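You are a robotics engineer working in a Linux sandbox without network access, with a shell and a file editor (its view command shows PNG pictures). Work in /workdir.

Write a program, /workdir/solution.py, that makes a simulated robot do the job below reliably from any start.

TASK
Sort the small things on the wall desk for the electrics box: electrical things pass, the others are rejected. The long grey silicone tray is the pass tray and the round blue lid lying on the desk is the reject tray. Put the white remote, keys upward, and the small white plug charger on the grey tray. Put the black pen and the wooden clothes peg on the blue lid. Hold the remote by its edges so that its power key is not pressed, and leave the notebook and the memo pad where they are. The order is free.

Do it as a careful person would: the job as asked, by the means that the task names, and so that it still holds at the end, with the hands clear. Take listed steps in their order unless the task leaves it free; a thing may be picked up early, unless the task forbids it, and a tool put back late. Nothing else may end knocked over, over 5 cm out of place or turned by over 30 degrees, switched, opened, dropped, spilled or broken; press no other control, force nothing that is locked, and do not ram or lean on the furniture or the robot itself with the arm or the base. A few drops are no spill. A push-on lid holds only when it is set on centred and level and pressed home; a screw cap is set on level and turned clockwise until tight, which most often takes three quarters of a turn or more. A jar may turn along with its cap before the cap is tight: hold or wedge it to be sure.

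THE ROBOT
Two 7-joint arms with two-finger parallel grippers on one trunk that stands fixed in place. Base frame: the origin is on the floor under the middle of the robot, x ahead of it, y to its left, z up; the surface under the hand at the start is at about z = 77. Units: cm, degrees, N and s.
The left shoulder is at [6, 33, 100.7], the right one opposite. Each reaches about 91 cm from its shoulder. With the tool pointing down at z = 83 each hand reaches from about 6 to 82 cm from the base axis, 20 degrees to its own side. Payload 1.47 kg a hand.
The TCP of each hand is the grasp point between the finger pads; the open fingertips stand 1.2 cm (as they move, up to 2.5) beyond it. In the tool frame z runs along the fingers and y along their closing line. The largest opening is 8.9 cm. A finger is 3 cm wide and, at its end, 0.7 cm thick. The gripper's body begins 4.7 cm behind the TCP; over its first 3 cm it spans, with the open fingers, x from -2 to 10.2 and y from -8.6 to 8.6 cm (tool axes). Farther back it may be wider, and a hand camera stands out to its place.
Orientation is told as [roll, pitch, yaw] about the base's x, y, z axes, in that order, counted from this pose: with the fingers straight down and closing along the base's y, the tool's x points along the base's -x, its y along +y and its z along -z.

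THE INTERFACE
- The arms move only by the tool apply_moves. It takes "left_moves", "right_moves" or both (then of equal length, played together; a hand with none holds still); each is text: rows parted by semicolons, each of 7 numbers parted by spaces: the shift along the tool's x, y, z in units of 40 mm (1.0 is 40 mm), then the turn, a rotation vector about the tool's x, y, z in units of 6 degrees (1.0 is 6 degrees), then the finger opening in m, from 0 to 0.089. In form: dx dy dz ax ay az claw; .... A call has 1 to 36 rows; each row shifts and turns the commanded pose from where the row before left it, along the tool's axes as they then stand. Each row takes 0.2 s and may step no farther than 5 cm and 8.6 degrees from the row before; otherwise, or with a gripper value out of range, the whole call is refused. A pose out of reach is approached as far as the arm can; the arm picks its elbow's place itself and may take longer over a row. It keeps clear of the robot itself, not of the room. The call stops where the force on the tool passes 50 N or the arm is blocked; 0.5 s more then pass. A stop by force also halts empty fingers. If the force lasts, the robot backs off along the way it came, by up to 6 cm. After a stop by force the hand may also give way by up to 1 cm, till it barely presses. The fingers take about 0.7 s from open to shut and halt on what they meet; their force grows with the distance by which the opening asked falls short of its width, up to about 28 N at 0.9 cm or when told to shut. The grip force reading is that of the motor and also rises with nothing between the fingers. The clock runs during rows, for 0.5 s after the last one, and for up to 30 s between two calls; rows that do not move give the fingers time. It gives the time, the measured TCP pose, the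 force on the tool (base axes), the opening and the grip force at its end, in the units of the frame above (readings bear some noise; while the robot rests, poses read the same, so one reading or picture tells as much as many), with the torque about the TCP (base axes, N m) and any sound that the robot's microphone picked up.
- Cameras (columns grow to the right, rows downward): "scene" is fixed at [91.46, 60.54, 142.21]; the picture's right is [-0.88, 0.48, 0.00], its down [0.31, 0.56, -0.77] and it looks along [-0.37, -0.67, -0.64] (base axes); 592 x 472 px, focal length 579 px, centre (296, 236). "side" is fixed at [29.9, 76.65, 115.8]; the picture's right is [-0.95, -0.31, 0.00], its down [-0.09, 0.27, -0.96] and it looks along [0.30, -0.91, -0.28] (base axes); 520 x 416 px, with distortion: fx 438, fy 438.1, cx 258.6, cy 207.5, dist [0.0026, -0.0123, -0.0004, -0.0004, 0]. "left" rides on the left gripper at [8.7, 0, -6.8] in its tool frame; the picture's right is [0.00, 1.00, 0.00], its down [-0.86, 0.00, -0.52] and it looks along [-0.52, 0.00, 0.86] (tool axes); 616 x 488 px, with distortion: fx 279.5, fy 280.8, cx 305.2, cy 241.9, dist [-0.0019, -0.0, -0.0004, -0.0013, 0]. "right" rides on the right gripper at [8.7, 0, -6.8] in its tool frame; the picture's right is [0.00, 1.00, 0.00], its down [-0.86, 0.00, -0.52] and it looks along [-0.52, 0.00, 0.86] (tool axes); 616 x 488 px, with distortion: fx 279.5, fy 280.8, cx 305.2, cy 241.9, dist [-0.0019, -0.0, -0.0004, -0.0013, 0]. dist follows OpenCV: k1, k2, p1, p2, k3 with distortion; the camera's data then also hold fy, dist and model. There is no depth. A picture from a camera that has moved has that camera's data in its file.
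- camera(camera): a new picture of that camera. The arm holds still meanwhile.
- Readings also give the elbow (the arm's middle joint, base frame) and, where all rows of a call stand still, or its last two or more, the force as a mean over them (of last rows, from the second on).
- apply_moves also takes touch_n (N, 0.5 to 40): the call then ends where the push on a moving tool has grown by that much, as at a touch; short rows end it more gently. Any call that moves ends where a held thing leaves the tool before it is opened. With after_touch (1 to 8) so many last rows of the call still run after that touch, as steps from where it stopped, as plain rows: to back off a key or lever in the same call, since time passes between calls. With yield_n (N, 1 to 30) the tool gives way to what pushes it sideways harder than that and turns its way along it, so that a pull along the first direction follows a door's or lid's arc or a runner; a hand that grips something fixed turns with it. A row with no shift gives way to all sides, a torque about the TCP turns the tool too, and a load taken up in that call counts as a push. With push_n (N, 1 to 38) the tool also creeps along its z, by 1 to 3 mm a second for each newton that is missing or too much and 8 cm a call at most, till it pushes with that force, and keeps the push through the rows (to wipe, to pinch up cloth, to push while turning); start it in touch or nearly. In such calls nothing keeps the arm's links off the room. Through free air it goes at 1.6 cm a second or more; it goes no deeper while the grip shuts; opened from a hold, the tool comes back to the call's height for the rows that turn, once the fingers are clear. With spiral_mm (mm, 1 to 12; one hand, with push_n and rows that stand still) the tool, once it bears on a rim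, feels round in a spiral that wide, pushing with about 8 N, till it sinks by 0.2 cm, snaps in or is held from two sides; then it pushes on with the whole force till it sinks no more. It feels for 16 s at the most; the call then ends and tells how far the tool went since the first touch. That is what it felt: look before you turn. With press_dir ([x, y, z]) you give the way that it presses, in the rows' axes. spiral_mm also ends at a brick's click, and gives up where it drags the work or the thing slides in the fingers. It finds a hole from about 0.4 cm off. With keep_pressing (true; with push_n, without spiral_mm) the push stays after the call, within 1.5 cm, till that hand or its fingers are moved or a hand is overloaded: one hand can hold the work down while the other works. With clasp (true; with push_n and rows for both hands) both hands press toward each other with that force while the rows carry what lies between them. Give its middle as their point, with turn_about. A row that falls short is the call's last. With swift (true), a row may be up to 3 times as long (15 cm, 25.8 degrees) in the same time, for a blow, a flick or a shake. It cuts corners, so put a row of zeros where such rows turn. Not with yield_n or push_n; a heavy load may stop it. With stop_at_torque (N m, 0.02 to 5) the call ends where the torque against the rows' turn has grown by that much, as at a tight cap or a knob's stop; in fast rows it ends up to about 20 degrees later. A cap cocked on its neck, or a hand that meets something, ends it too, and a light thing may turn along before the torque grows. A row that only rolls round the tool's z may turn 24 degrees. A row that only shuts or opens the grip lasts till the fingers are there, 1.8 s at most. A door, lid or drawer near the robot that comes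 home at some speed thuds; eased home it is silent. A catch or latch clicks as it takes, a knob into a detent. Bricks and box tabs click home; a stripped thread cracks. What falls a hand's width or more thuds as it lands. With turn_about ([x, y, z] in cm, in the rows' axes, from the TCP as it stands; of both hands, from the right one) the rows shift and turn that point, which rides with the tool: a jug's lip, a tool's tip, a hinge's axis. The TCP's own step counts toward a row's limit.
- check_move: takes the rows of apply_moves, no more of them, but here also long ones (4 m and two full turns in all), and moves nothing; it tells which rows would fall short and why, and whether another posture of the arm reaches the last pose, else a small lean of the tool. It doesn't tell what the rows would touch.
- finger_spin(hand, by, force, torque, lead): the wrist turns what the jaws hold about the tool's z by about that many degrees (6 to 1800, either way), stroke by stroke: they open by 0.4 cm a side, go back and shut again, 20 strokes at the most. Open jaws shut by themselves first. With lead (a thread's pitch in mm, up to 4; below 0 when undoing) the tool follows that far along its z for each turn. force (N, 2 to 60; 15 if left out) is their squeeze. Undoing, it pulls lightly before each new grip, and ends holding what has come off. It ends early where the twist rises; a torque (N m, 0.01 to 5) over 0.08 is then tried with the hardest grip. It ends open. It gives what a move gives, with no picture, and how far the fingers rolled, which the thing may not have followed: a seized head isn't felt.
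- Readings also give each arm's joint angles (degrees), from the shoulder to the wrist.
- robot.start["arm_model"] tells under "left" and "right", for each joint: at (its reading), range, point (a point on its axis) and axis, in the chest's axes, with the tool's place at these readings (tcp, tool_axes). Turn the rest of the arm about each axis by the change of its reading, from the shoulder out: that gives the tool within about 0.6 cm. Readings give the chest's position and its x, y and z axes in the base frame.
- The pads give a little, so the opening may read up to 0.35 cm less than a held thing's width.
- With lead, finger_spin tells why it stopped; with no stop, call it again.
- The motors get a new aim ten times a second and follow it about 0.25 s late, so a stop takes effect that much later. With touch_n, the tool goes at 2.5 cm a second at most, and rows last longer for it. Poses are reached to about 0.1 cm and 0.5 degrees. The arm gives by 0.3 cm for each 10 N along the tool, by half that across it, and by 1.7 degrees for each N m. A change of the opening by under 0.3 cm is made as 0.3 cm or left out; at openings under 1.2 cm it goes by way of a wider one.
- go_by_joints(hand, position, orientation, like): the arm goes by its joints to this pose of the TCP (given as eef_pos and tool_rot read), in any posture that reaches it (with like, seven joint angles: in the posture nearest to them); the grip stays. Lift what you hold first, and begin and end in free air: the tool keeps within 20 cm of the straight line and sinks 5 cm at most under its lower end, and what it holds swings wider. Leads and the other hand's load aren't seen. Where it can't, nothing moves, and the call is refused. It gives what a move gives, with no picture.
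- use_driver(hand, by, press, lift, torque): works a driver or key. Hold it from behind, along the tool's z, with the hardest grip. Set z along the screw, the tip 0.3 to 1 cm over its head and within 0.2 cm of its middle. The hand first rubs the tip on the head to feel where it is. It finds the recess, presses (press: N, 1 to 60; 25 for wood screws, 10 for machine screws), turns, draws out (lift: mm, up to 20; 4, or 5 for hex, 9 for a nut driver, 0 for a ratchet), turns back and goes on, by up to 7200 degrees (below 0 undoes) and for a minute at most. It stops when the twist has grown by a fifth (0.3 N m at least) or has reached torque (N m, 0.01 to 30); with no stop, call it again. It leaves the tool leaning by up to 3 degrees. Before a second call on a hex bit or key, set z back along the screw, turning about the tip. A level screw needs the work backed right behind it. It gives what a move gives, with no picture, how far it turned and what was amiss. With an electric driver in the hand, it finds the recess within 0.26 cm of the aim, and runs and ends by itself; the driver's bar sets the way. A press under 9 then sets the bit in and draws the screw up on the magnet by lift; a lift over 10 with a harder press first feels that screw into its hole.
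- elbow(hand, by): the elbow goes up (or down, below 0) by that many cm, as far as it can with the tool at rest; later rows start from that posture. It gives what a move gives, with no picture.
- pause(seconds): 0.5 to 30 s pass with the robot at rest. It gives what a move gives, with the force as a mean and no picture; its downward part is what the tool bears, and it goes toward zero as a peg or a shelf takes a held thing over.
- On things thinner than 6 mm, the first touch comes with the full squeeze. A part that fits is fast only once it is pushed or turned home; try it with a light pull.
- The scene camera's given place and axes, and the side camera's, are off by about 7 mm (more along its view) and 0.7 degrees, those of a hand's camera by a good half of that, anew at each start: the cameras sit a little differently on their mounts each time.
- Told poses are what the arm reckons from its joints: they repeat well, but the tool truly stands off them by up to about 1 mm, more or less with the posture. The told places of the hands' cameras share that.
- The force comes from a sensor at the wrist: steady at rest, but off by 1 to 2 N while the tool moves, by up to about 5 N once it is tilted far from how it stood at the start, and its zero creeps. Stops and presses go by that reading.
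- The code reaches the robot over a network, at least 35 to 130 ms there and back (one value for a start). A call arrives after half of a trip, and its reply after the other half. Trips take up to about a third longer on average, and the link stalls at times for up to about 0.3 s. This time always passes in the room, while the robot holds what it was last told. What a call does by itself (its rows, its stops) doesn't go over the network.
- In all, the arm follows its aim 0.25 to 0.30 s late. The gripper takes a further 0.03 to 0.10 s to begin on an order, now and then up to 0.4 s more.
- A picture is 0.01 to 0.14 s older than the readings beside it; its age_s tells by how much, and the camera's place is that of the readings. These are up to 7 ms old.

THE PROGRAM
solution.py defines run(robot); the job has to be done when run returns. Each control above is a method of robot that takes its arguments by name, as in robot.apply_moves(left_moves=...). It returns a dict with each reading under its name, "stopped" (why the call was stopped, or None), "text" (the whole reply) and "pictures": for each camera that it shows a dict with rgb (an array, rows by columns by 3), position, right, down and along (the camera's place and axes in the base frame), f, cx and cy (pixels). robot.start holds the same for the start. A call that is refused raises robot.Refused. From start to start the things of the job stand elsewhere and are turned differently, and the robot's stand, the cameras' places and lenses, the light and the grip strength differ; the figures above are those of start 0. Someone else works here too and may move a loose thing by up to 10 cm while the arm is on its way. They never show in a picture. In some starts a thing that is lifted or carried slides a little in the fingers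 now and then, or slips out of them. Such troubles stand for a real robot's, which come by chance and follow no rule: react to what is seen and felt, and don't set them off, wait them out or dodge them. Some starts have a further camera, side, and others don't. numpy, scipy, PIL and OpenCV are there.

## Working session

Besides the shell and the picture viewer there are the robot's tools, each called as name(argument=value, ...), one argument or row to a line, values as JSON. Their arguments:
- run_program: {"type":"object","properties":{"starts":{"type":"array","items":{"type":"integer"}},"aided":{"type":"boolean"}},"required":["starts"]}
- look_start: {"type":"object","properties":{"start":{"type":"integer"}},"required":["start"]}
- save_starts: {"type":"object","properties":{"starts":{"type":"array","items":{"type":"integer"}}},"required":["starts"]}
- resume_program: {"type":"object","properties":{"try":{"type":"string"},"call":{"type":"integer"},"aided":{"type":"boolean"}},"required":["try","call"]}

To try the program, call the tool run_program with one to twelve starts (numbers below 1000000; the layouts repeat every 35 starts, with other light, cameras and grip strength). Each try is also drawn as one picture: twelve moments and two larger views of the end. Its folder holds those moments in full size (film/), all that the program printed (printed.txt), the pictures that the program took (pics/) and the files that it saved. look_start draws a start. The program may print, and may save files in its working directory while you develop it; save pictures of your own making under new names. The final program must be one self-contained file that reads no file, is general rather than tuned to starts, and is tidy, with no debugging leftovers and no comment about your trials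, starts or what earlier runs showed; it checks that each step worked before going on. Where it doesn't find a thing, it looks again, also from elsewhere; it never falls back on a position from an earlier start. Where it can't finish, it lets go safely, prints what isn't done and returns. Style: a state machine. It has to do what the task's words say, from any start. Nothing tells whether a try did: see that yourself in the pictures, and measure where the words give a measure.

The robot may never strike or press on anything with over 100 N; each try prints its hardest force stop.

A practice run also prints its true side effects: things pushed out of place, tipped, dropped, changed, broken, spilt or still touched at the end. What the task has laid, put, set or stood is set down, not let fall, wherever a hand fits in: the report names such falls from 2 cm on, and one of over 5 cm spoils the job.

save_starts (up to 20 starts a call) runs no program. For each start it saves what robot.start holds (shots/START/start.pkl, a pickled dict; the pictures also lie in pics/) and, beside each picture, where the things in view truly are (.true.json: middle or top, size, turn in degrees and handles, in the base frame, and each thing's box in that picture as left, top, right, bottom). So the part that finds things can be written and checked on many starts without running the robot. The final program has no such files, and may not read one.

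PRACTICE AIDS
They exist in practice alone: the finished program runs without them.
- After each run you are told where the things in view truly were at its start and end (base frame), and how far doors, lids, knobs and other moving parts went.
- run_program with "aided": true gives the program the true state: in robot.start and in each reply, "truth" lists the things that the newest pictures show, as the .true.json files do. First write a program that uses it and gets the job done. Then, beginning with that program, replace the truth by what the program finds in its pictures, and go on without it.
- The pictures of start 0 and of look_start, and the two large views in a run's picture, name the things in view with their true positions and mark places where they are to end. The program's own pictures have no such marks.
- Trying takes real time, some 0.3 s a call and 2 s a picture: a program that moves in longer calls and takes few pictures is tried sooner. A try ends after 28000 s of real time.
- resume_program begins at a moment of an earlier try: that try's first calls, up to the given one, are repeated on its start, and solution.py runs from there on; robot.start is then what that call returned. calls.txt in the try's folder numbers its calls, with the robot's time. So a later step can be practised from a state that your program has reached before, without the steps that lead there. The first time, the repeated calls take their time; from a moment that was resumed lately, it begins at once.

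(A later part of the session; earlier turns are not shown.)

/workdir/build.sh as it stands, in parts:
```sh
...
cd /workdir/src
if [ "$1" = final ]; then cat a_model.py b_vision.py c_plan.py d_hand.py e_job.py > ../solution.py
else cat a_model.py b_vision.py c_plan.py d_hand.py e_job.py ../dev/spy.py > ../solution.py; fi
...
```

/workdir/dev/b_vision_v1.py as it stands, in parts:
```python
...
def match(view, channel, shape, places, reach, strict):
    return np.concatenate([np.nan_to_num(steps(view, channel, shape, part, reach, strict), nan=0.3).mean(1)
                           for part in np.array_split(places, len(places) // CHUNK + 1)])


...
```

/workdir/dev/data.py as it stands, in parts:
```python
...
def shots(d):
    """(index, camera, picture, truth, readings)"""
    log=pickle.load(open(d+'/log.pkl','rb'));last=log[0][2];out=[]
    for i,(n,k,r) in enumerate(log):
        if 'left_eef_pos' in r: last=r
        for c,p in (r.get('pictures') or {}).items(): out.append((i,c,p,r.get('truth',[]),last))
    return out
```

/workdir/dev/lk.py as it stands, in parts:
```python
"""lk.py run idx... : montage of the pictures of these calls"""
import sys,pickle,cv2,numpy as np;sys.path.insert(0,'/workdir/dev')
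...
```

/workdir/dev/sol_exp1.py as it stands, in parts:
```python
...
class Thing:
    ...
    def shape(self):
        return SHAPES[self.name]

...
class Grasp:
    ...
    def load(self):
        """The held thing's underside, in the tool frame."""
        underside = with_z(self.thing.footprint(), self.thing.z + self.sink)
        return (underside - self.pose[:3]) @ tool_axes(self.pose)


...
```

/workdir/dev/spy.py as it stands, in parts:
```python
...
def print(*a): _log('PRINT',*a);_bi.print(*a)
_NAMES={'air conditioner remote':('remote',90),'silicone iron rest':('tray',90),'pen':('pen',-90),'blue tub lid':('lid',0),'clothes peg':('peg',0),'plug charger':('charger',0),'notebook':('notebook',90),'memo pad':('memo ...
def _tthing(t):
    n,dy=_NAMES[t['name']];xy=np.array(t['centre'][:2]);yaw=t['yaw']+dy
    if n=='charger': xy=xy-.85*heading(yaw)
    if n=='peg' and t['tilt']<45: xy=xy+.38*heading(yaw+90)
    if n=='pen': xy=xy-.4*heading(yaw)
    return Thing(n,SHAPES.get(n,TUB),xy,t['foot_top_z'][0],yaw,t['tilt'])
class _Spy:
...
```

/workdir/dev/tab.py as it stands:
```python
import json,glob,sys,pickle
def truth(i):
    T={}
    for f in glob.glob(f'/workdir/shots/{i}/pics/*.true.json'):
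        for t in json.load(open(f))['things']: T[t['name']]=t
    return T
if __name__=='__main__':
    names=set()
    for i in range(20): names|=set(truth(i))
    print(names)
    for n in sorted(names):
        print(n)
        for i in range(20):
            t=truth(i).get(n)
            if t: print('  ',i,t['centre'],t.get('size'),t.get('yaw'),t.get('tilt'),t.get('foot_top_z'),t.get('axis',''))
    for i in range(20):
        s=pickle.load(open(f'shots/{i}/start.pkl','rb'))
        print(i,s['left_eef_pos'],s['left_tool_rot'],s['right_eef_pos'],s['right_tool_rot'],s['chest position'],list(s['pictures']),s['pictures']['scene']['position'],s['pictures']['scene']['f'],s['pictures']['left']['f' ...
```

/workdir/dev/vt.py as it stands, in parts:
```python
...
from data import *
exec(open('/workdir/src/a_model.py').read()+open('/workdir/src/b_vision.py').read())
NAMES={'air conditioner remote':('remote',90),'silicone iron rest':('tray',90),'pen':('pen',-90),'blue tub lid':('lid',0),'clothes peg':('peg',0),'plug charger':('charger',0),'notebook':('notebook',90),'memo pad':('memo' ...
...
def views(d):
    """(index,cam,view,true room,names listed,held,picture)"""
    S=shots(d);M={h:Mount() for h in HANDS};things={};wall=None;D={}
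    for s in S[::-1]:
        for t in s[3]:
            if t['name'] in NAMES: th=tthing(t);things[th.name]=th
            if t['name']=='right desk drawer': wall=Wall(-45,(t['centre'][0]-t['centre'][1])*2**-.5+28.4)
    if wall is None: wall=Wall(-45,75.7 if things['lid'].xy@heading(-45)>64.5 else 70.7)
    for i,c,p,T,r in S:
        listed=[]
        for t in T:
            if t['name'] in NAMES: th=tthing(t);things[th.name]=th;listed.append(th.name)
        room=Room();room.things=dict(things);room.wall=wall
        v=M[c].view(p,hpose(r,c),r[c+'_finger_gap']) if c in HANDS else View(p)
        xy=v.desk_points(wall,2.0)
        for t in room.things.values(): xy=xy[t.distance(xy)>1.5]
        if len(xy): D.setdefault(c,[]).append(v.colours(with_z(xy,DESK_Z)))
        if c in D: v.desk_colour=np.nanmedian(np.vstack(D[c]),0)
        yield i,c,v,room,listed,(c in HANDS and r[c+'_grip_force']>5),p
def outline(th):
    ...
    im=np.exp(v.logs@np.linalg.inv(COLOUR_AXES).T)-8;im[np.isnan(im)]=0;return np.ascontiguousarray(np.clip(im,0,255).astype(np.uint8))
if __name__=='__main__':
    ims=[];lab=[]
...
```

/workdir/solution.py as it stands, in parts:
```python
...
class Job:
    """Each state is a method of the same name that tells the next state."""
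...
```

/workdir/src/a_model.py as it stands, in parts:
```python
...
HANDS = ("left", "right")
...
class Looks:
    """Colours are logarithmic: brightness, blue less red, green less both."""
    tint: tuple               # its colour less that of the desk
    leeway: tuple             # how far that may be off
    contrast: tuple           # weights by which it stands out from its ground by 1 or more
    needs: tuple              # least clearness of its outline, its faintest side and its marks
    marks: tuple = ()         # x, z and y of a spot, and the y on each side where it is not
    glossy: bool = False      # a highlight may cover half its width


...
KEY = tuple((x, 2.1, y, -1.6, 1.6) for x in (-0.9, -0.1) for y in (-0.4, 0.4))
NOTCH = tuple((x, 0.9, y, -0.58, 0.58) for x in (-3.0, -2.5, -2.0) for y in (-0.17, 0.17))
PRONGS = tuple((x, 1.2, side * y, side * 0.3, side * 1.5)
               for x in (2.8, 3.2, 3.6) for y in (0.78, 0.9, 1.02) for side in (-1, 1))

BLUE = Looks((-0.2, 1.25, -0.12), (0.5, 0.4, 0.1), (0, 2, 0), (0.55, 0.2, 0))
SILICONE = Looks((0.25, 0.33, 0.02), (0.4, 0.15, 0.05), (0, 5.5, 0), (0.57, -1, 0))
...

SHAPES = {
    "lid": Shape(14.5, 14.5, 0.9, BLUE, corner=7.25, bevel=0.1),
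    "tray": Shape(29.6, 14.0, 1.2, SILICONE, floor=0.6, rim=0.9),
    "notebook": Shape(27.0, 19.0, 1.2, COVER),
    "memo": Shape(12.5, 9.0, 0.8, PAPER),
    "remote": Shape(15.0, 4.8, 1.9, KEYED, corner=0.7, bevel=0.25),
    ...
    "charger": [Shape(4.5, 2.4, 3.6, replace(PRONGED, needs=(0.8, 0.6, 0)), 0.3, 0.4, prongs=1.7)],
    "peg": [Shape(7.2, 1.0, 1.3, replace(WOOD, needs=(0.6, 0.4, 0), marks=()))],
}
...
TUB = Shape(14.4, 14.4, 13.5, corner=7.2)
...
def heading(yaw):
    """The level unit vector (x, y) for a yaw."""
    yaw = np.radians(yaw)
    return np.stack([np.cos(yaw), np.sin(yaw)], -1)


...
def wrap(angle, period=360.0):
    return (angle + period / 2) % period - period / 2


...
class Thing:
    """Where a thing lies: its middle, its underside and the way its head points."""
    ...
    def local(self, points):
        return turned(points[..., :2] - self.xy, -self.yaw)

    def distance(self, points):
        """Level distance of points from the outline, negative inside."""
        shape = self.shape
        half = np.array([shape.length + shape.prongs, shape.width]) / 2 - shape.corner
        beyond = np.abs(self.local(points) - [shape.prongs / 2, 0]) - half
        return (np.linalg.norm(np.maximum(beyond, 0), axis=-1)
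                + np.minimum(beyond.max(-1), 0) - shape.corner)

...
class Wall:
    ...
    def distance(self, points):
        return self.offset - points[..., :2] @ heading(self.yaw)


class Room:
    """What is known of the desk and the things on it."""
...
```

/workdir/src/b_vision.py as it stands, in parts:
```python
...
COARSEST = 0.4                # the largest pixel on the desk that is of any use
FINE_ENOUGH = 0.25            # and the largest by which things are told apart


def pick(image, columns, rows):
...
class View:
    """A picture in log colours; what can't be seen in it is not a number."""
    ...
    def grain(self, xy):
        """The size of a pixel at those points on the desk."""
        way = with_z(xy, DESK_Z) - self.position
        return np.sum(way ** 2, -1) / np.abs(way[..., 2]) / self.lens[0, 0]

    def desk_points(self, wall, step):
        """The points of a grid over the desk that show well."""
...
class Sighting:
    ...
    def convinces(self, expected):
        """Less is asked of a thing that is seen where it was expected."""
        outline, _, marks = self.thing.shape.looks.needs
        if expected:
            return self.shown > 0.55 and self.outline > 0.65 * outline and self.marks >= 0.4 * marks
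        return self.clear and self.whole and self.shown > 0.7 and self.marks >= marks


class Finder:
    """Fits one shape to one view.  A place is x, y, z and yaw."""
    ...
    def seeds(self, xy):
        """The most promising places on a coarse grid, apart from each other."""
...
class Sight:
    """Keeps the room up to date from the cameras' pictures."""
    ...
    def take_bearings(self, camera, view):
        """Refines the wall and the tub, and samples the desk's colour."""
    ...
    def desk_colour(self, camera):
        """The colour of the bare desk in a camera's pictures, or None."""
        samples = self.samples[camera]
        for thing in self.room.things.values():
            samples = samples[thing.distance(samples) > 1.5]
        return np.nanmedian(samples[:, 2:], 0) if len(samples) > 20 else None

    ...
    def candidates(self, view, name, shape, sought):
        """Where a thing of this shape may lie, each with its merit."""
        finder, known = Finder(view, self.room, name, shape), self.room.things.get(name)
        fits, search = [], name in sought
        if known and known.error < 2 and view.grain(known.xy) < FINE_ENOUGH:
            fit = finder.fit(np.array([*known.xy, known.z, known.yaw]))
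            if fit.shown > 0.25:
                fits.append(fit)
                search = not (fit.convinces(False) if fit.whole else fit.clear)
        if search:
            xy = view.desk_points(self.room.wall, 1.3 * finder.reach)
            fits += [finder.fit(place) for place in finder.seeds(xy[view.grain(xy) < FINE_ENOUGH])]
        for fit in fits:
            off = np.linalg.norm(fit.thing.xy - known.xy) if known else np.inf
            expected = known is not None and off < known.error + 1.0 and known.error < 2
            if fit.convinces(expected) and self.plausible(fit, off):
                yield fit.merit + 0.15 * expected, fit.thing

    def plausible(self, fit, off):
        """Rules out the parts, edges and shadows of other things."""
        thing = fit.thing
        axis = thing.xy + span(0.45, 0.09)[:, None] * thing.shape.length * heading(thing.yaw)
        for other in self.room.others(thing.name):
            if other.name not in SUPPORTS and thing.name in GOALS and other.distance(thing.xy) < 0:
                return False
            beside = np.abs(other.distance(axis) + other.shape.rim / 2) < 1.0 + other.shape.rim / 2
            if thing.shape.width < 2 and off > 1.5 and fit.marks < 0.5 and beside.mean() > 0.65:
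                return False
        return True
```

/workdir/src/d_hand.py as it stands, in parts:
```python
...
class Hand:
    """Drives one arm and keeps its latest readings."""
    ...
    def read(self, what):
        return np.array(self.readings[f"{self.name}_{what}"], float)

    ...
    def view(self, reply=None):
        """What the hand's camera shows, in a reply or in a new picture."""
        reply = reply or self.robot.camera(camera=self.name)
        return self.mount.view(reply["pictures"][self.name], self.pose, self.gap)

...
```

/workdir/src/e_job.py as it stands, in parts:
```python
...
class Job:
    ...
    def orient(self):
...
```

View /workdir/dev/m.png

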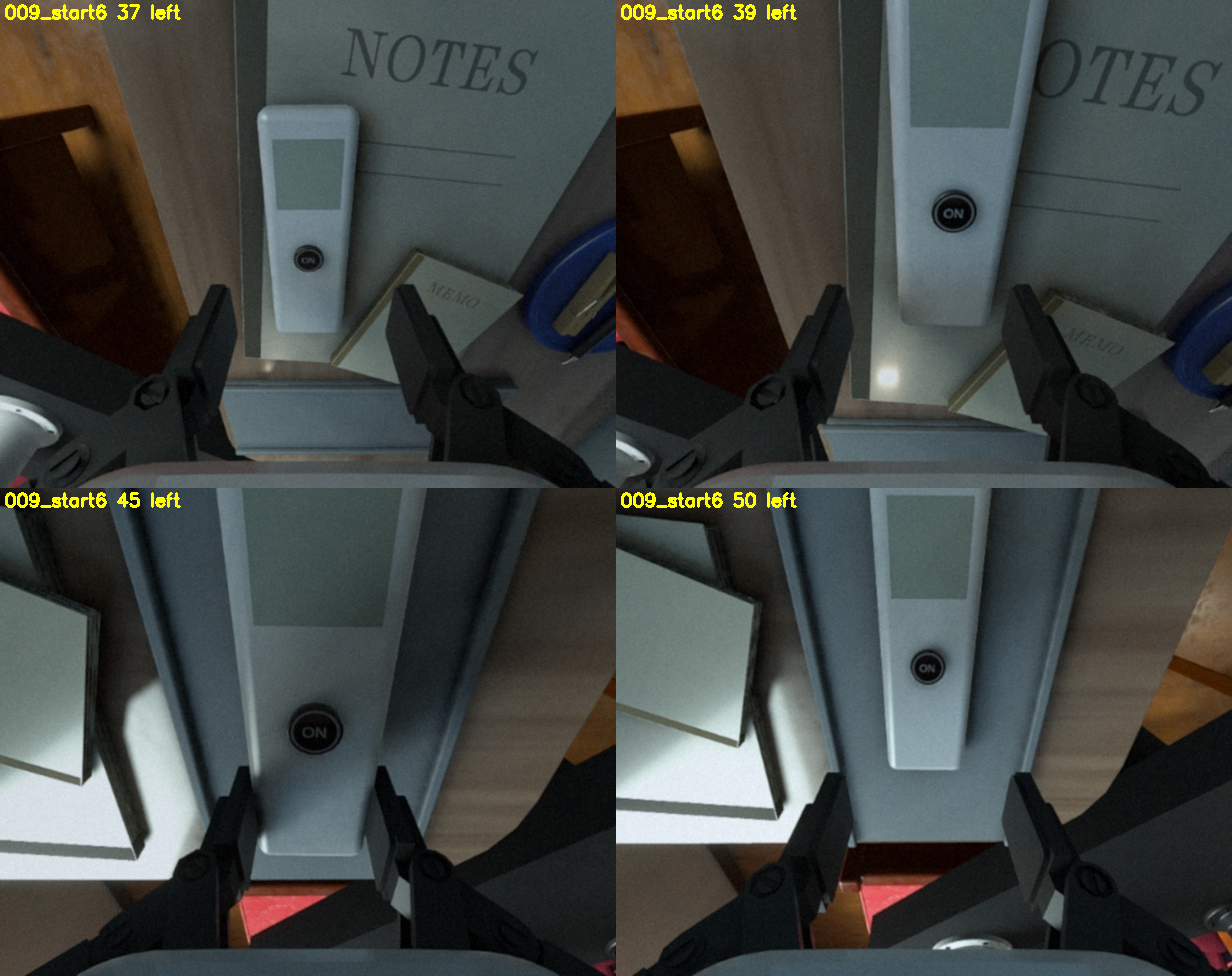

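```bash
cd /workdir && cat > dev/replay.py <<'E'
"""Replays a logged run through the current sources (no robot); hooks print fits.
usage: replay.py run [call ...]"""
import sys,pickle,numpy as np
src=''.join(open(f'/workdir/src/{n}.py').read() for n in('a_model','b_vision','c_plan','d_hand','e_job'))
exec(src)
NAMES={'air conditioner remote':('remote',90),'silicone iron rest':('tray',90),'pen':('pen',-90),'blue tub lid':('lid',0),'clothes peg':('peg',0),'plug charger':('charger',0),'notebook':('notebook',90),'memo pad':('memo',90),'wet wipes tub':('tub',0)}
def tthing(t):
    n,dy=NAMES[t['name']];xy=np.array(t['centre'][:2]);yaw=t['yaw']+dy
    if n=='charger': xy=xy-.85*heading(yaw)
    if n=='peg' and t['tilt']<45: xy=xy+.38*heading(yaw+90)
    if n=='pen': xy=xy-.4*heading(yaw)
    return Thing(n,SHAPES.get(n,TUB),xy,t['foot_top_z'][0],yaw,t['tilt'])
class R: pass
def looks(run):
    """yields index,hand,view,truth(all known so far),listed,held,reply"""
    L=pickle.load(open(f'/workdir/runs/{run}/log.pkl','rb'));r=R();r.start=L[0][2]
    H={h:Hand(r,h) for h in HANDS};T={}
    for i,(n,k,rep) in enumerate(L):
        if 'left_eef_pos' in rep:
            for h in H.values(): h.readings=rep
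        if n in('start','camera'):
            now={NAMES[t['name']][0]:tthing(t) for t in rep.get('truth',[]) if t['name'] in NAMES};T.update(now)
            for c in (HANDS if n=='start' else [k['camera']]):
                yield i,H[c],H[c].view(rep),dict(T),now,float(H[c].read('grip_force'))>5,rep
def show(f,t=None):
    s='%s xy %s yaw %.0f out %.2f faint %.2f marks %.2f shown %.2f whole %d merit %.2f'%(f.thing.name,f.thing.xy.round(1),f.thing.yaw,f.outline,f.faintest,f.marks,f.shown,f.whole,f.merit)
    if t: s+=' err (%.1f %.1f %.0f)'%(*t.local(f.thing.xy),wrap(f.thing.yaw-t.yaw,180))
    return s
def setup(run):
    room=Room();sight=Sight(room);first=[]
    for i,h,v,T,now,held,rep in looks(run):
        if i==0:
            first.append((h.name,v))
            if len(first)==2:
                sight.orient([v for _,v in first],[View(p) for c,p in rep['pictures'].items() if c not in HANDS])
                for c,v in first: sight.take_bearings(c,v)
            continue
        room.things.update({n:replace(t,error=.4) for n,t in T.items()})
        sight.take_bearings(h.name,v);v.desk_colour=sight.desk_colour(h.name)
        yield i,h,v,T,now,held,rep,room,sight
if __name__=='__main__':
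    run,name=sys.argv[1:3];calls=[int(a) for a in sys.argv[3:]];prev={}
    for i,h,v,T,now,held,rep,room,sight in setup(run):
        if i in calls:
            f=Finder(v,room,name,SHAPES[name]);k=prev.get(name,T[name])
            print(i,'at known:',show(f.fit(np.array([*k.xy,k.z,k.yaw])),T[name]))
            xy=v.desk_points(room.wall,1.3*f.reach)
            for fit in sorted([f.fit(p) for p in f.seeds(xy[v.grain(xy)<FINE_ENOUGH])],key=lambda f:-f.merit)[:4]: print('   ',show(fit,T[name]),fit.convinces(False))
        prev=T
E
python dev/replay.py 009_start6 remote 37 39; python dev/replay.py 009_start6 peg 37 54;python dev/replay.py 009_start6 memo 37 54
cat > dev/st1.py <<'E'
from replay import *
import glob,re
# stats of true fits at hover / near / after-place looks
rows={}
for d in sorted(glob.glob('/workdir/runs/'+sys.argv[1])):
    run=d.split('/')[-1];st=None;kind={};cur=None
    for l in open(d+'/dbg.txt'):
        if re.match(r'[A-Z]+$',l): st=l.strip()
        if l.startswith('  plan'): cur=l.split()[1]
        if l.startswith('  look'): kind[int(l.split()[1])]=(st,cur)
    for i,h,v,T,now,held,rep,room,sight in setup(run):
        st,n=kind.get(i,(None,None))
        if st in('APPROACH','GRASP','PLACE') and n in now:
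            k=T[n];fit=Finder(v,room,n,SHAPES[n]).fit(np.array([*k.xy,k.z,k.yaw]))
            rows.setdefault((n,st),[]).append((fit.outline,fit.faintest,fit.marks,fit.shown,fit.whole,*k.local(fit.thing.xy),wrap(fit.thing.yaw-k.yaw,180)))
np.set_printoptions(precision=2,suppress=True,linewidth=200)
for k,v in sorted(rows.items()):
    v=np.array(v,float);print(k,len(v),'min',v.min(0),'med',np.median(v,0)[:4],'max',v.max(0)[5:])
E
cd dev && python st1.py '00[89]_*'
```

```text
37 at known: remote xy [56.8 26.8] yaw 46 out 0.86 faint 0.58 marks 1.00 shown 1.00 whole 1 merit 1.73 err (0.3 0.0 1)
    remote xy [56.8 26.8] yaw 46 out 0.86 faint 0.57 marks 1.00 shown 1.00 whole 1 merit 1.73 err (0.3 0.0 1) True
    remote xy [61.9 31.8] yaw 224 out 0.66 faint 0.62 marks 0.04 shown 0.62 whole 0 merit 0.99 err (7.4 -0.1 -1) False
    remote xy [52.8 23.6] yaw 42 out 0.54 faint 0.08 marks 0.27 shown 1.00 whole 1 merit 0.91 err (-4.8 0.6 -3) False
    remote xy [53.9 17.8] yaw 294 out 0.53 faint 0.52 marks 0.15 shown 0.56 whole 0 merit 0.88 err (-8.1 -4.3 69) False
39 at known: remote xy [56.5 26.8] yaw 38 out 0.50 faint 0.17 marks 0.16 shown 1.00 whole 1 merit 0.83 err (-4.8 1.1 -7)
    remote xy [62.5 31.4] yaw 225 out 0.73 faint 0.37 marks 0.04 shown 0.62 whole 0 merit 0.98 err (2.6 0.0 -0) False
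    remote xy [61.  33.1] yaw 244 out 0.30 faint 0.25 marks 0.72 shown 0.59 whole 0 merit 0.86 err (2.8 2.3 19) False
    remote xy [56.5 26.8] yaw 38 out 0.50 faint 0.17 marks 0.16 shown 1.00 whole 1 merit 0.84 err (-4.8 1.1 -7) False
    remote xy [66.6 28.8] yaw 147 out 0.48 faint 0.31 marks 0.27 shown 0.53 whole 0 merit 0.81 err (3.7 -4.6 -78) False
37 at known: peg xy [67.2  8.9] yaw 54 out 0.91 faint 0.79 marks 0.03 shown 0.91 whole 1 merit 1.34 err (-0.2 -0.8 15)
    peg xy [67.4  8.8] yaw 228 out 0.98 faint 0.98 marks 0.05 shown 0.72 whole 1 merit 1.44 err (-0.3 -0.6 9) False
    peg xy [67.4  8.8] yaw 49 out 0.98 faint 0.97 marks 0.05 shown 0.72 whole 1 merit 1.44 err (-0.4 -0.6 10) False
    peg xy [68.9  8.3] yaw 88 out 0.98 faint 0.97 marks 0.05 shown 0.34 whole 0 merit 1.36 err (-1.2 0.8 49) False
    peg xy [67.2  8.9] yaw 54 out 0.91 faint 0.79 marks 0.03 shown 0.91 whole 1 merit 1.34 err (-0.2 -0.8 15) False
54 at known: peg xy [67.6  8.6] yaw -142 out 0.97 faint 0.95 marks 0.34 shown 0.69 whole 0 merit 1.56 err (-0.3 -0.4 -1)
    peg xy [67.6  8.6] yaw 218 out 0.97 faint 0.95 marks 0.34 shown 0.69 whole 0 merit 1.56 err (-0.4 -0.4 -1) False
    peg xy [67.6  8.5] yaw 220 out 0.97 faint 0.94 marks 0.34 shown 0.72 whole 0 merit 1.56 err (-0.3 -0.3 1) False
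    peg xy [69.9 11.4] yaw 58 out 0.83 faint 0.66 marks 0.39 shown 0.47 whole 0 merit 1.32 err (-3.9 -1.1 19) False
    peg xy [70.5 10.2] yaw 14 out 0.92 faint 0.73 marks 0.12 shown 0.50 whole 0 merit 1.30 err (-3.6 0.2 -25) False
37 at known: memo xy [57.  14.6] yaw 22 out 0.84 faint 0.49 marks 0.00 shown 0.75 whole 1 merit 1.14 err (0.4 -0.2 1)
    memo xy [57.  14.5] yaw 23 out 0.86 faint 0.68 marks 0.00 shown 0.75 whole 1 merit 1.21 err (0.3 -0.2 2) True
    memo xy [53.2 19.3] yaw 125 out 0.63 faint 0.19 marks 0.00 shown 0.69 whole 0 merit 0.82 err (-1.5 5.6 -76) False
    memo xy [53.2 19.3] yaw 125 out 0.62 faint 0.18 marks 0.00 shown 0.69 whole 0 merit 0.81 err (-1.4 5.6 -76) False
    memo xy [58.1 12. ] yaw 87 out 0.46 faint 0.40 marks 0.00 shown 0.47 whole 0 merit 0.67 err (0.5 -3.0 66) False
54 at known: memo xy [57.  14.2] yaw 21 out 0.63 faint -0.01 marks 0.00 shown 0.91 whole 1 merit 0.80 err (0.3 -0.5 -0)
    memo xy [56.8 14.1] yaw 30 out 0.49 faint 0.42 marks 0.00 shown 0.91 whole 1 merit 0.79 err (-0.0 -0.5 9) False
    memo xy [59.1 13.1] yaw 116 out 0.46 faint 0.12 marks 0.00 shown 1.00 whole 1 merit 0.70 err (1.8 -2.3 -85) False
    memo xy [53.  18.9] yaw 123 out 0.42 faint 0.07 marks 0.00 shown 0.81 whole 1 merit 0.60 err (-1.8 5.3 -78) False
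    memo xy [56.7 14.8] yaw 21 out 0.52 faint -0.35 marks 0.00 shown 0.91 whole 1 merit 0.59 err (0.2 0.1 -0) False
('charger', 'APPROACH') 10 min [ 0.81  0.73  0.15  1.    1.   -0.23 -0.26 -2.01] med [0.93 0.89 0.6  1.  ] max [0.11 0.04 0.91]
('charger', 'GRASP') 9 min [ 0.64  0.18  0.12  1.    1.   -0.29 -0.26 -1.94] med [0.86 0.8  0.5  1.  ] max [0.14 0.06 0.76]
('charger', 'PLACE') 7 min [ 0.8   0.6   0.06  1.    1.   -0.23 -0.24 -1.24] med [0.9  0.84 0.33 1.  ] max [0.2  0.1  1.27]
('peg', 'APPROACH') 9 min [ 0.47  0.17  0.34  0.69  0.   -0.44 -0.39 -1.26] med [0.72 0.51 0.96 1.  ] max [0.2  0.11 1.04]
('peg', 'GRASP') 8 min [ 0.48  0.15  0.43  0.97  1.   -0.59 -0.18 -0.53] med [0.62 0.32 0.98 1.  ] max [0.32 0.18 2.05]
('peg', 'PLACE') 8 min [ 0.77  0.26  0.47  1.    1.   -0.57 -0.23 -0.56] med [0.82 0.46 1.   1.  ] max [0.21 0.15 1.13]
('pen', 'APPROACH') 7 min [ 0.8   0.61  0.    1.    1.   -0.31  0.1  -1.43] med [0.89 0.84 0.   1.  ] max [-0.02  0.53  0.42]
('pen', 'GRASP') 7 min [ 0.86  0.78  0.    0.75  0.   -0.27  0.07 -1.54] med [0.89 0.86 0.   1.  ] max [0.02 0.53 0.09]
('pen', 'PLACE') 7 min [ 0.77  0.48  0.    1.    1.   -0.35 -0.14 -1.47] med [0.87 0.77 0.   1.  ] max [0.01 0.49 0.  ]
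('remote', 'APPROACH') 9 min [ 0.85  0.58  1.    1.    1.    0.   -0.15 -0.29] med [0.88 0.72 1.   1.  ] max [0.31 0.08 1.28]
('remote', 'GRASP') 9 min [ 0.7   0.28  0.    0.56  0.   -0.05 -0.09 -2.77] med [0.8  0.53 0.94 1.  ] max [2.62 0.21 0.71]
('remote', 'PLACE') 7 min [ 0.82  0.58  1.    0.69  0.   -0.1  -0.02 -1.08] med [0.88 0.83 1.   1.  ] max [0.32 0.15 0.2 ]
```

```bash
cd /workdir && cat dev/rp.py; cat > dev/again.py <<'E'
"""again.py run call... : reruns the run's own solution against its log and prints the fits at these calls"""
import sys,pickle,os,numpy as np
run=sys.argv[1];calls=[int(a) for a in sys.argv[2:]]
src=open(f'/workdir/runs/{run}/solution.py').read().split('import pickle as _pk')[0]
exec(src)
L=pickle.load(open(f'/workdir/runs/{run}/log.pkl','rb'))
class Fake:
    class Refused(Exception): pass
    start=L[0][2];i=0
    def __getattr__(s,n):
        def g(**k):
            s.i+=1
            if s.i>max(calls): raise SystemExit
            assert L[s.i][0]==n,(s.i,n);return L[s.i][2]
        return g
R=Fake();old=Finder.fit
def fit(s,p):
    f=old(s,p)
    if R.i in calls and (f.outline>0.45) and s.name in os.environ.get('N','').split(): print(R.i,'%s xy %s yaw %.0f out %.2f faint %.2f marks %.2f shown %.2f whole %d merit %.2f'%(f.thing.name,f.thing.xy.round(1),f.thing.yaw,f.outline,f.faintest,f.marks,f.shown,f.whole,f.merit),f.convinces(False))
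    return f
Finder.fit=fit
J=Job(R)
try: J.run()
except SystemExit: pass
E
N=peg python dev/again.py 009_start6 37
```

```text
# replay the pictures of logged runs through Sight and compare the belief with the truth
from vt import *
cv2.setNumThreads(1)
np.set_printoptions(precision=2,suppress=True,linewidth=200)
part=int(sys.argv[1]);pat=sys.argv[2] if len(sys.argv)>2 else '*'
for d in runs(pat)[part::2]:
    S=shots(d);room=Room();sight=Sight(room);M={h:Mount() for h in HANDS};t0=time.time()
    TV=list(views(d))
    V={c:(M[c].view(p,hpose(r,c),r[c+'_finger_gap']) if c in HANDS else View(p)) for i,c,p,T,r in S if i==0}
    ok=sight.orient([V[c] for c in V if c in HANDS],[V[c] for c in V if c not in HANDS]);tw=TV[0][3].wall;tl=TV[0][3].things['lid']
    def werr(): return 'wall yaw %.1f off %.2f'%(room.wall.yaw+45,room.wall.distance(tl.xy)-tw.distance(tl.xy))
    print(d[-12:],ok,'lid %.2f'%np.linalg.norm(room.things['lid'].xy-tl.xy),werr())
    for (i,c,p,T,r),(_,_,_,true,listed,held,_) in zip(S,TV):
        if c not in HANDS or held: continue
        v=V[c] if i==0 else M[c].view(p,hpose(r,c),r[c+'_finger_gap'])
        for n in GOALS:
            if n in room.things and np.linalg.norm(room.things[n].xy-true.things[n].xy)>11: room.things[n]=replace(true.things[n],error=1.0)
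        room.fallen|={n for n in GOALS if true.things[n].error>10}
        seen=sight.study(c,v,[] if i==0 else SHAPES,set(SHAPES)-set(room.things))
        msg=[]
        for n in sorted(seen|({'tub'}&set(room.things)&set(true.things))):
            a,b=room.things[n],true.things[n];e=np.linalg.norm(a.xy-b.xy);dy=wrap(a.yaw-b.yaw,180) if n not in('lid','tub') else 0
            if e>(1.0 if n!='tub' else 2) or abs(dy)>6: msg.append('BAD %s %.1f %.0f'%(n,e,dy))
        for n in listed:
            if i and n!='tub' and n not in seen:
                b=true.things[n];vis=np.isfinite(v.colours(with_z(b.footprint(),b.top))[:,0]).mean()
                if vis>.8 and v.grain(b.xy)<.22: msg.append('miss %s %.2f'%(n,v.grain(b.xy)))
        if msg: print('    ',i,c,msg)
        if i in(0,3,5) and 0: print('    ',i,werr())
    print('    end',werr(),'tub',np.linalg.norm(room.things['tub'].xy-true.things['tub'].xy).round(1) if 'tub' in room.things and 'tub' in true.things else ('tub' in room.things,'tub' in true.things),'t %.0f'%(time.time()-t0))Traceback (most recent call last):
  File "/workdir/dev/again.py", line 6, in <module>
    L=pickle.load(open(f'/workdir/runs/{run}/log.pkl','rb'))
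                  ~~~~^^^^^^^^^^^^^^^^^^^^^^^^^^^^^^^^^^^^^
FileNotFoundError: [Errno 2] No such file or directory: '/workdir/runs/<function run at 0x7f6010ca40e0>/log.pkl'
```

```bash
cd /workdir && sed -i 's/^run=sys.argv\[1\]/RUN=sys.argv[1]/; s/{run}/{RUN}/g' dev/again.py && N=peg python dev/again.py 009_start6 37
```

```text
37 peg xy [67.4  8.8] yaw 410 out 0.97 faint 0.96 marks 0.05 shown 0.75 whole 1 merit 1.44 False
37 peg xy [67.4  8.8] yaw 228 out 0.98 faint 0.98 marks 0.05 shown 0.72 whole 1 merit 1.44 False
37 peg xy [67.2  8.9] yaw 54 out 0.91 faint 0.79 marks 0.03 shown 0.91 whole 1 merit 1.34 False
37 peg xy [68.9  8.3] yaw 88 out 0.98 faint 0.97 marks 0.05 shown 0.34 whole 0 merit 1.36 False
37 peg xy [67.9  7.1] yaw 354 out 0.78 faint 0.61 marks 0.09 shown 0.50 whole 0 merit 1.11 False
37 peg xy [57.6 19.9] yaw 202 out 0.59 faint 0.20 marks 0.07 shown 0.84 whole 1 merit 0.86 False
37 peg xy [67.4  8.8] yaw 49 out 0.98 faint 0.97 marks 0.05 shown 0.72 whole 1 merit 1.44 False
37 peg xy [53.6 18.4] yaw 19 out 0.63 faint 0.49 marks 0.32 shown 0.88 whole 1 merit 1.11 True
37 peg xy [65.5  6.3] yaw 64 out 0.51 faint 0.13 marks 0.14 shown 1.00 whole 1 merit 0.82 False
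37 peg xy [68.3  8.2] yaw 16 out 0.91 faint 0.88 marks 0.15 shown 0.47 whole 0 merit 1.34 False
37 peg xy [68.2  5.6] yaw 144 out 0.68 faint 0.28 marks 0.05 shown 0.47 whole 0 merit 0.88 False
```

```bash
cd /workdir && cat > dev/moves.py <<'E'
import sys,glob,pickle,numpy as np
for d in sorted(glob.glob('/workdir/runs/'+(sys.argv[1] if len(sys.argv)>1 else '*'))):
    try: L=pickle.load(open(d+'/log.pkl','rb'))
    except Exception: continue
    last={};held=False;sh=np.array(L[0][2]['chest position'])+np.array([6,33,0]);tcp=None
    for i,(n,k,r) in enumerate(L):
        if 'left_grip_force' in r:
            if max(r['left_grip_force'],r['right_grip_force'])>5: held=True
        for t in r.get('truth',[]) or []:
            nm=t['name'];c=np.array(t['centre'])
            if nm in('power key','peg jaw'): continue
            if nm in last and np.linalg.norm(c-last[nm][0])>2 and not (last[nm][2] or held):
                print(d[-12:],i,nm,last[nm][0],'->',c,'yaw',last[nm][1],t['yaw'],'horiz from left shoulder %.1f -> %.1f'%(np.linalg.norm((last[nm][0]-sh)[:2]),np.linalg.norm((c-sh)[:2])))
            last[nm]=[c,t['yaw'],False]
        if held:
            for nm in last: last[nm][2]=True
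        held=False
E
python dev/moves.py; sed -n 100,150p runs/009_start4/dbg.txt | cut -c1-230
```

```text
   . 66 143.8 left 5 [43.94, -9.67, 86.31] [-0.2, -15.2, 134.5] F [0.1, 0.0, -0.1] gap 6.83 q [39, 39, 13, 79, -7, 79, 7] e [23, 18, 120] 
  look 67 left remote(-0.5 0.1 179) | sought | cpu 0.4
SURVEY
CHOOSE
  plan charger left [92.3, 25.4, 79.8, 16.4, 55.0, -5.0] open 8.4 w 6.2 foot 77.0 cost 14.5 spot [50.0, -18.0, 77.6, 404.6] cpu 0.4
APPROACH
   . 68 149.9 left 23 [87.47, 24.31, 83.08] [8.5, 54.5, -156.8] F [-0.5, 0.3, 0.0] gap 8.44 q [30, 67, -36, 73, 2, -2, 46] e [32, 21, 108] 
  look 69 left charger(-0.1 -0.2 -2) tub(0.2 -0.1 0) | sought | cpu 0.3
  plan charger left [92.3, 25.6, 79.8, 15.1, 55.0, -5.0] open 8.4 w 6.2 foot 77.0 cost 12.9 spot [50.0, -18.0, 77.6, 404.6] cpu 0.2
GRASP
   . 70 151.8 left 3 [87.96, 24.77, 82.95] [8.5, 54.5, -157.8] F [-0.4, 0.2, -0.2] gap 8.44 q [28, 67, -34, 72, 1, -2, 44] e [33, 22, 108] 
  look 71 left charger(-0.1 -0.2 -2) tub(0.6 0.1 0) | sought | cpu 0.2
   . 72 158.0 left 31 [92.35, 25.56, 79.47] [8.3, 54.9, -157.9] F [-0.3, 0.3, 0.7] gap 8.44 q [19, 83, -33, 44, 2, 7, 45] e [35, 26, 100] STOP stopped in row 27 (left hand): the force on the tool changed by as much as was asked; t
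   . 73 159.0 left 1 [92.3, 25.69, 79.87] [9.0, 54.7, -157.7] F [-0.4, 0.0, -0.2] gap 8.44 q [18, 82, -32, 45, 1, 6, 44] e [35, 26, 100] 
   . 74 160.9 left 4 [92.3, 25.65, 79.9] [9.0, 54.7, -157.7] F [-0.3, 0.0, -0.2] gap 6.23 q [18, 82, -32, 45, 1, 6, 44] e [35, 26, 101] 
CARRY
   . 75 162.5 left 5 [92.3, 25.7, 82.98] [9.0, 54.8, -157.7] F [-0.1, 0.1, -0.8] gap 6.23 q [19, 77, -30, 49, 1, 7, 42] e [35, 26, 103] 
   . 76 164.8 left 36 [87.83, 21.06, 83.06] [9.1, 54.8, -164.1] F [-0.4, 0.2, -0.5] gap 0.0 q [26, 66, -28, 72, -1, -6, 38] e [33, 23, 109] STOP stopped in row 6 (left hand): the held thing left the tool; the commanded pose is now
PRINT Trouble in CARRY: the left hand was stopped in row 6 (left hand): the held thing left the tool
RECOVER
   . 77 165.8 left 2 [87.83, 21.08, 85.03] [9.1, 54.8, -164.1] F [-0.3, 0.3, -0.2] gap 0.0 q [26, 63, -27, 73, -2, -4, 38] e [32, 23, 110] 
   . 78 168.1 left 4 [87.82, 21.04, 85.2] [9.1, 54.8, -164.1] F [-0.5, 0.2, -0.5] gap 8.44 q [26, 63, -27, 73, -2, -4, 38] e [32, 23, 110] 
   . 79 169.5 left 4 [85.22, 20.89, 86.99] [9.1, 54.8, -164.1] F [0.0, 0.3, -0.5] gap 8.44 q [30, 56, -29, 83, -2, -8, 37] e [31, 22, 113] 
  look 80 left charger MOVED(4.5)(0.1 -0.2 1) tub(0.4 0.9 0) | sought | cpu 0.5
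SURVEY
CHOOSE
  plan charger left [88.1, 24.8, 79.6, -13.4, 35.0, 0.0] open 8.4 w 6.2 foot 77.0 cost 9.7 spot [51.1, -17.0, 77.6, 404.6] cpu 0.1
APPROACH
   . 81 172.8 left 9 [84.8, 25.53, 84.52] [0.0, 35.1, 166.7] F [-0.3, 0.0, -0.1] gap 8.44 q [-6, 54, 16, 72, -14, 20, -3] e [33, 35, 114] 
  look 82 left charger(-0.0 -0.2 0) tub(-0.5 1.1 0) BAD | sought | cpu 0.4
  plan charger left [88.1, 24.7, 79.6, -13.6, 35.0, 0.0] open 8.4 w 6.2 foot 77.0 cost 8.2 spot [51.1, -17.0, 77.6, 404.6] cpu 0.1
GRASP
   . 83 174.9 left 4 [85.98, 25.29, 82.73] [0.0, 35.1, 166.2] F [-0.2, 0.1, -0.3] gap 8.44 q [-6, 59, 16, 67, -14, 21, -4] e [34, 34, 112] 
  look 84 left charger(-0.0 -0.3 -0) | sought | cpu 0.3
   . 85 181.1 left 27 [88.11, 24.64, 79.06] [0.0, 35.0, 166.7] F [0.0, 0.3, 0.6] gap 8.44 q [-3, 69, 15, 54, -13, 24, -4] e [35, 33, 106] STOP stopped in row 26 (left hand): the force on the tool changed by as much as was asked; t
   . 86 182.1 left 1 [88.05, 24.67, 79.63] [0.0, 35.0, 166.2] F [-0.2, 0.1, -0.1] gap 8.44 q [-3, 68, 15, 54, -13, 24, -5] e [35, 33, 107] 
   . 87 184.0 left 4 [88.06, 24.68, 79.66] [0.0, 35.0, 166.2] F [-0.4, 0.0, -0.2] gap 6.21 q [-3, 68, 15, 54, -13, 24, -5] e [35, 33, 107] 
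CARRY
   . 88 185.6 left 5 [88.06, 24.65, 82.92] [0.0, 35.0, 166.2] F [-0.1, 0.2, -0.9] gap 6.21 q [-3, 65, 16, 56, -13, 27, -5] e [35, 33, 109] 
   . 89 193.5 left 36 [53.51, -13.85, 82.87] [-0.2, 34.8, 136.5] F [-0.4, 0.3, -0.8] gap 6.21 q [41, 33, 2, 111, -20, 1, 19] e [21, 20, 122] 
   . 90 195.0 left 4 [51.41, -16.18, 82.74] [0.2, 35.2, 134.3] F [-0.2, 0.1, -0.8] gap 6.21 q [43, 34, 2, 111, -20, 0, 19] e [21, 19, 122] 
  look 91 left  | sought | cpu 0.3
PLACE
   . 92 196.5 left 2 [51.48, -16.09, 82.77] [-0.1, 34.8, 134.7] F [-0.4, 0.2, -0.7] gap 6.21 q [44, 34, 1, 111, -20, 1, 20] e [21, 19, 122] 
   . 93 201.5 left 36 [51.43, -16.13, 80.41] [0.2, 35.1, 134.8] F [-0.1, 0.4, 0.4] gap 6.21 q [46, 37, -1, 110, -20, -2, 20] e [21, 18, 121] STOP stopped in row 22 (left hand): the force on the tool changed by as much as was asked
   . 94 203.2 left 4 [51.43, -16.13, 80.41] [0.2, 35.1, 134.9] F [-0.4, 0.3, -0.2] gap 8.39 q [46, 37, -1, 110, -20, -2, 20] e [21, 18, 121] 
   . 95 204.8 left 5 [48.96, -13.6, 85.34] [0.2, 35.1, 134.8] F [-0.2, 0.4, -0.3] gap 8.39 q [44, 25, 1, 120, -20, 0, 20] e [18, 21, 125] 
  look 96 left lid=(0.2 0.1 0) charger(0.0 -0.1 -1) pen=(-0.2 0.5 -1) | sought | cpu 0.5
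SURVEY
CHOOSE
CHECKTraceback (most recent call last):
  File "/workdir/dev/moves.py", line 14, in <module>
    last[nm]=[c,t['yaw'],False]
                ~^^^^^^^
KeyError: 'yaw'
```

```bash
cd /workdir && sed -i "s/if nm in('power key','peg jaw'): continue/if nm in('power key','peg jaw') or 'drawer' in nm: continue\n            t.setdefault('yaw',0)/; s/held=True/held=True/" dev/moves.py && python - <<'E'
import re
s=open('/workdir/dev/moves.py').read()
s=s.replace("""if nm in last and np.linalg.norm(c-last[nm][0])>2 and not (last[nm][2] or held):""","""if nm in last and np.linalg.norm(c-last[nm][0])>2 and nm not in touched:""")
s=s.replace("last={};","last={};touched=set();")
s=s.replace("""            if max(r['left_grip_force'],r['right_grip_force'])>5: held=True""","""            for h in('left','right'):
                if r[h+'_grip_force']>5 and last: touched.add(min((n for n in last if n in('pen','clothes peg','plug charger','air conditioner remote')),key=lambda n:np.linalg.norm(last[n][0]-r[h+'_eef_pos'])))""")
open('/workdir/dev/moves.py','w').write(s)
E
python dev/moves.py; python - <<'E'
import sys;sys.path.insert(0,'/workdir/dev')
from tab import truth
import numpy as np,os
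os.chdir('/workdir')
for i in range(20):
    T=truth(i);c=np.array(T['plug charger']['centre']);p=np.array(T['clothes peg']['centre']);t=T.get('wet wipes tub',{}).get('centre')
    print(i,'charger',c[:2],'horiz %.1f'%np.linalg.norm(c[:2]-[6,33]),'tub',t and t[:2],'peg',p[:2],'R %.1f L %.1f'%(np.linalg.norm(p[:2]-[6,-33]),np.linalg.norm(p[:2]-[6,33])),'tray',T['silicone iron rest']['centre'][:2],'lid',T['blue tub lid']['centre'][:2])
E
```

```text
s/005_start6 47 plug charger [91.1 37.6 78.2] -> [99.3 42.2 78.2] yaw 125.0 123.0 horiz from left shoulder 85.2 -> 93.8
s/007_start1 7 air conditioner remote [67.   8.8 79.1] -> [69.  11.1 79.1] yaw -45.0 -45.0 horiz from left shoulder 65.6 -> 66.7
/007_start11 47 plug charger [85.7 44.9 78.2] -> [92.2 44.8 78.2] yaw 2.0 -8.0 horiz from left shoulder 80.6 -> 87.0
s/007_start2 36 air conditioner remote [57.6 11.  79.1] -> [61.4 14.8 79.1] yaw -45.0 -45.0 horiz from left shoulder 56.1 -> 58.3
s/007_start8 47 plug charger [86.5 27.6 78.2] -> [91.7 25.4 78.2] yaw -88.0 -83.0 horiz from left shoulder 80.7 -> 86.0
s/007_start9 8 air conditioner remote [58.1 17.6 79.1] -> [60.5 19.5 79.1] yaw -45.0 -45.0 horiz from left shoulder 54.3 -> 56.1
s/008_start0 56 plug charger [83.9 18.8 78.2] -> [85.2 12.7 78.2] yaw 126.0 131.0 horiz from left shoulder 79.2 -> 81.8
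s/009_start1 42 air conditioner remote [67.   8.8 79.1] -> [72.5 10.5 79.1] yaw -45.0 -45.0 horiz from left shoulder 65.6 -> 70.2
s/009_start6 38 air conditioner remote [56.6 26.6 79.1] -> [60.7 29.5 79.1] yaw -45.0 -45.0 horiz from left shoulder 51.0 -> 54.8
0 charger [83.9 18.8] horiz 79.2 tub None peg [ 78. -16.] R 74.0 L 87.1 tray [44.4, -10.4] lid [70.9, -10.1]
1 charger [79.1 27.3] horiz 73.3 tub None peg [ 69.3 -23. ] R 64.1 L 84.5 tray [53.8, -12.6] lid [80.3, -12.3]
2 charger [86.2 22. ] horiz 81.0 tub None peg [ 63.3 -24.7] R 57.9 L 81.3 tray [44.4, -10.4] lid [70.9, -10.1]
3 charger [83.7 37.9] horiz 77.9 tub None peg [ 63.8 -27.2] R 58.1 L 83.5 tray [44.2, -10.2] lid [70.7, -9.9]
4 charger [92.5 25.6] horiz 86.8 tub None peg [ 64.2 -30.4] R 58.3 L 86.1 tray [44.6, -10.7] lid [71.1, -10.3]
5 charger [81.7 40.5] horiz 76.1 tub None peg [ 63.1 -27.4] R 57.4 L 83.1 tray [52.3, -7.1] lid [78.8, -6.8]
6 charger [91.1 37.6] horiz 85.2 tub None peg [ 58.4 -15.5] R 55.2 L 71.4 tray [43.3, 5.2] lid [69.9, 5.5]
7 charger [85.4 28. ] horiz 79.6 tub None peg [ 62.7 -19.7] R 58.2 L 77.4 tray [42.1, -10.0] lid [72.0, -6.5]
8 charger [86.5 27.6] horiz 80.7 tub None peg [ 59.8 -30.1] R 53.9 L 82.9 tray [44.1, -10.1] lid [70.6, -9.7]
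9 charger [76.1 34.9] horiz 70.1 tub [96.4, 33.3] peg [ 58.4 -23.8] R 53.2 L 77.3 tray [44.9, -3.9] lid [71.4, -3.5]
10 charger [73.5 24.4] horiz 68.0 tub None peg [ 65.6 -28.5] R 59.8 L 85.6 tray [44.4, -10.4] lid [70.9, -10.1]
11 charger [85.7 44.9] horiz 80.6 tub None peg [ 61.2 -11.2] R 59.3 L 70.7 tray [40.1, -4.0] lid [68.7, -2.7]
12 charger [78.9 23.8] horiz 73.5 tub None peg [ 58.5 -28.5] R 52.7 L 80.9 tray [47.7, -13.8] lid [74.3, -13.4]
13 charger [89.9 27.1] horiz 84.1 tub None peg [ 70.7 -27.2] R 65.0 L 88.4 tray [52.3, -14.1] lid [78.8, -13.8]
14 charger [88.4  8.9] horiz 85.9 tub None peg [ 66.9 -26.1] R 61.3 L 84.9 tray [48.9, -15.0] lid [75.4, -14.6]
15 charger [87.7 37.6] horiz 81.8 tub None peg [ 76.9 -21.2] R 71.9 L 89.2 tray [55.6, -10.9] lid [82.1, -10.5]
16 charger [87.5 26.1] horiz 81.8 tub None peg [ 68.8 -28.3] R 63.0 L 87.8 tray [51.6, -14.8] lid [78.1, -14.5]
17 charger [85.8 23.8] horiz 80.3 tub None peg [ 68.4 -19.9] R 63.8 L 81.8 tray [44.7, -7.6] lid [71.2, -7.3]
18 charger [82.3 41.2] horiz 76.7 tub None peg [ 64.  -22.2] R 59.0 L 80.1 tray [43.8, -2.8] lid [70.4, -2.4]
19 charger [75.6 21.3] horiz 70.6 tub None peg [ 63.3 -20.2] R 58.7 L 78.2 tray [45.3, -11.4] lid [71.8, -11.0]
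```

```bash
cd /workdir && python - <<'E'
p='src/a_model.py';s=open(p).read()
s=s.replace('''    needs: tuple              # least clearness of its outline, its faintest side and its marks
''','''    needs: tuple              # least clearness of its outline, its faintest side and its marks
    hints: tuple              # the same of its outline and its marks, where it is expected
''')
a=s.index('BLUE = Looks');b=s.index('SHAPES = {')
s=s[:a]+'''BLUE = Looks((-0.2, 1.25, -0.12), (0.5, 0.4, 0.1), (0, 2, 0), (0.55, 0.2, 0), (0.4, 0))
SILICONE = Looks((0.25, 0.33, 0.02), (0.4, 0.15, 0.05), (0, 5.5, 0), (0.57, -1, 0), (0.4, 0))
COVER = Looks((0.45, 0.2, 0.05), (0.45, 0.12, 0.05), (1.7, 4, 9), (0.58, 0, 0), (0.4, 0))
PAPER = Looks((0.62, 0.13, 0.06), (0.4, 0.09, 0.04), (8, 0, 5), (0.68, 0.25, 0), (0.6, 0))
KEYED = Looks((0.65, 0.3, 0.02), (0.5, 0.14, 0.04), (4, 2, -1.3), (0.68, 0.1, 0.55), (0.5, 0.5), KEY)
PRONGED = Looks((0.6, 0.31, 0.02), (0.45, 0.13, 0.04), (3, 1.5, -1), (0.8, 0.55, 0.08), (0.52, 0),
                PRONGS)
BLACK = Looks((-0.9, 0.28, 0), (0.7, 0.25, 0.08), (-1.6, -1.4, 0), (0.74, 0.4, 0), (0.55, 0),
              glossy=True)
WOOD = Looks((0.17, -0.12, 0.07), (0.5, 0.17, 0.05), (0, -4, 8), (0.53, 0.1, 0.3), (0.34, 0.15), NOTCH)

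'''+s[b:]
s=s.replace('''replace(WOOD, needs=(0.6, 0.4, 0), marks=()))]''','''replace(WOOD, needs=(0.6, 0.4, 0), hints=(0.4, 0), marks=()))]''')
open(p,'w').write(s)
p='src/b_vision.py';s=open(p).read()
s=s.replace('''        outline, _, marks = self.thing.shape.looks.needs
        if expected:
            return self.shown > 0.55 and self.outline > 0.65 * outline and self.marks >= 0.4 * marks
        return self.clear and self.whole and self.shown > 0.7 and self.marks >= marks
''','''        looks = self.thing.shape.looks
        if expected:
            outline, marks = looks.hints
            return self.shown > 0.55 and self.outline > outline and self.marks >= marks
        return self.clear and self.whole and self.shown > 0.7 and self.marks >= looks.needs[2]
''')
s=s.replace('''                search = not (fit.convinces(False) if fit.whole else fit.clear)
''','''                search = not fit.clear or (search and not fit.convinces(True))
''')
s=s.replace('''            expected = known is not None and off < known.error + 1.0 and known.error < 2
            if fit.convinces(expected) and self.plausible(fit, off):
''','''            expected = known is not None and off < known.error + 1.0 and known.error < 2
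            within = known is None or off < FARTHEST_MOVE + 2 * known.error
            if within and fit.convinces(expected) and self.plausible(fit, off):
''')
s=s.replace('''            beside = np.abs(other.distance(axis) + other.shape.rim / 2) < 1.0 + other.shape.rim / 2
            if thing.shape.width < 2 and off > 1.5 and fit.marks < 0.5 and beside.mean() > 0.65:
''','''            edge = other.shape.rim / 2
            beside = np.abs(other.distance(axis) + edge) < edge + 0.8 + min(other.error, 1.0)
            if thing.shape.width < 2 and off > 1.5 and fit.marks < 0.6 and beside.mean() > 0.65:
''')
s=s.replace('''FINE_ENOUGH = 0.25            # and the largest by which things are told apart
''','''FINE_ENOUGH = 0.25            # and the largest by which things are told apart
FARTHEST_MOVE = 12.0          # a thing that has left its place is first looked for so near
''')
open(p,'w').write(s)
E
grep -n "beside" -B6 -A4 src/b_vision.py | tail -20
```

```text
373-        thing = fit.thing
374-        axis = thing.xy + span(0.45, 0.09)[:, None] * thing.shape.length * heading(thing.yaw)
375-        for other in self.room.others(thing.name):
376-            if other.name not in SUPPORTS and thing.name in GOALS and other.distance(thing.xy) < 0:
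377-                return False
378-            edge = other.shape.rim / 2
379:            beside = np.abs(other.distance(axis) + edge) < edge + 0.8 + min(other.error, 1.0)
380:            if thing.shape.width < 2 and off > 1.5 and fit.marks < 0.6 and beside.mean() > 0.65:
381-                return False
382-        return True
```

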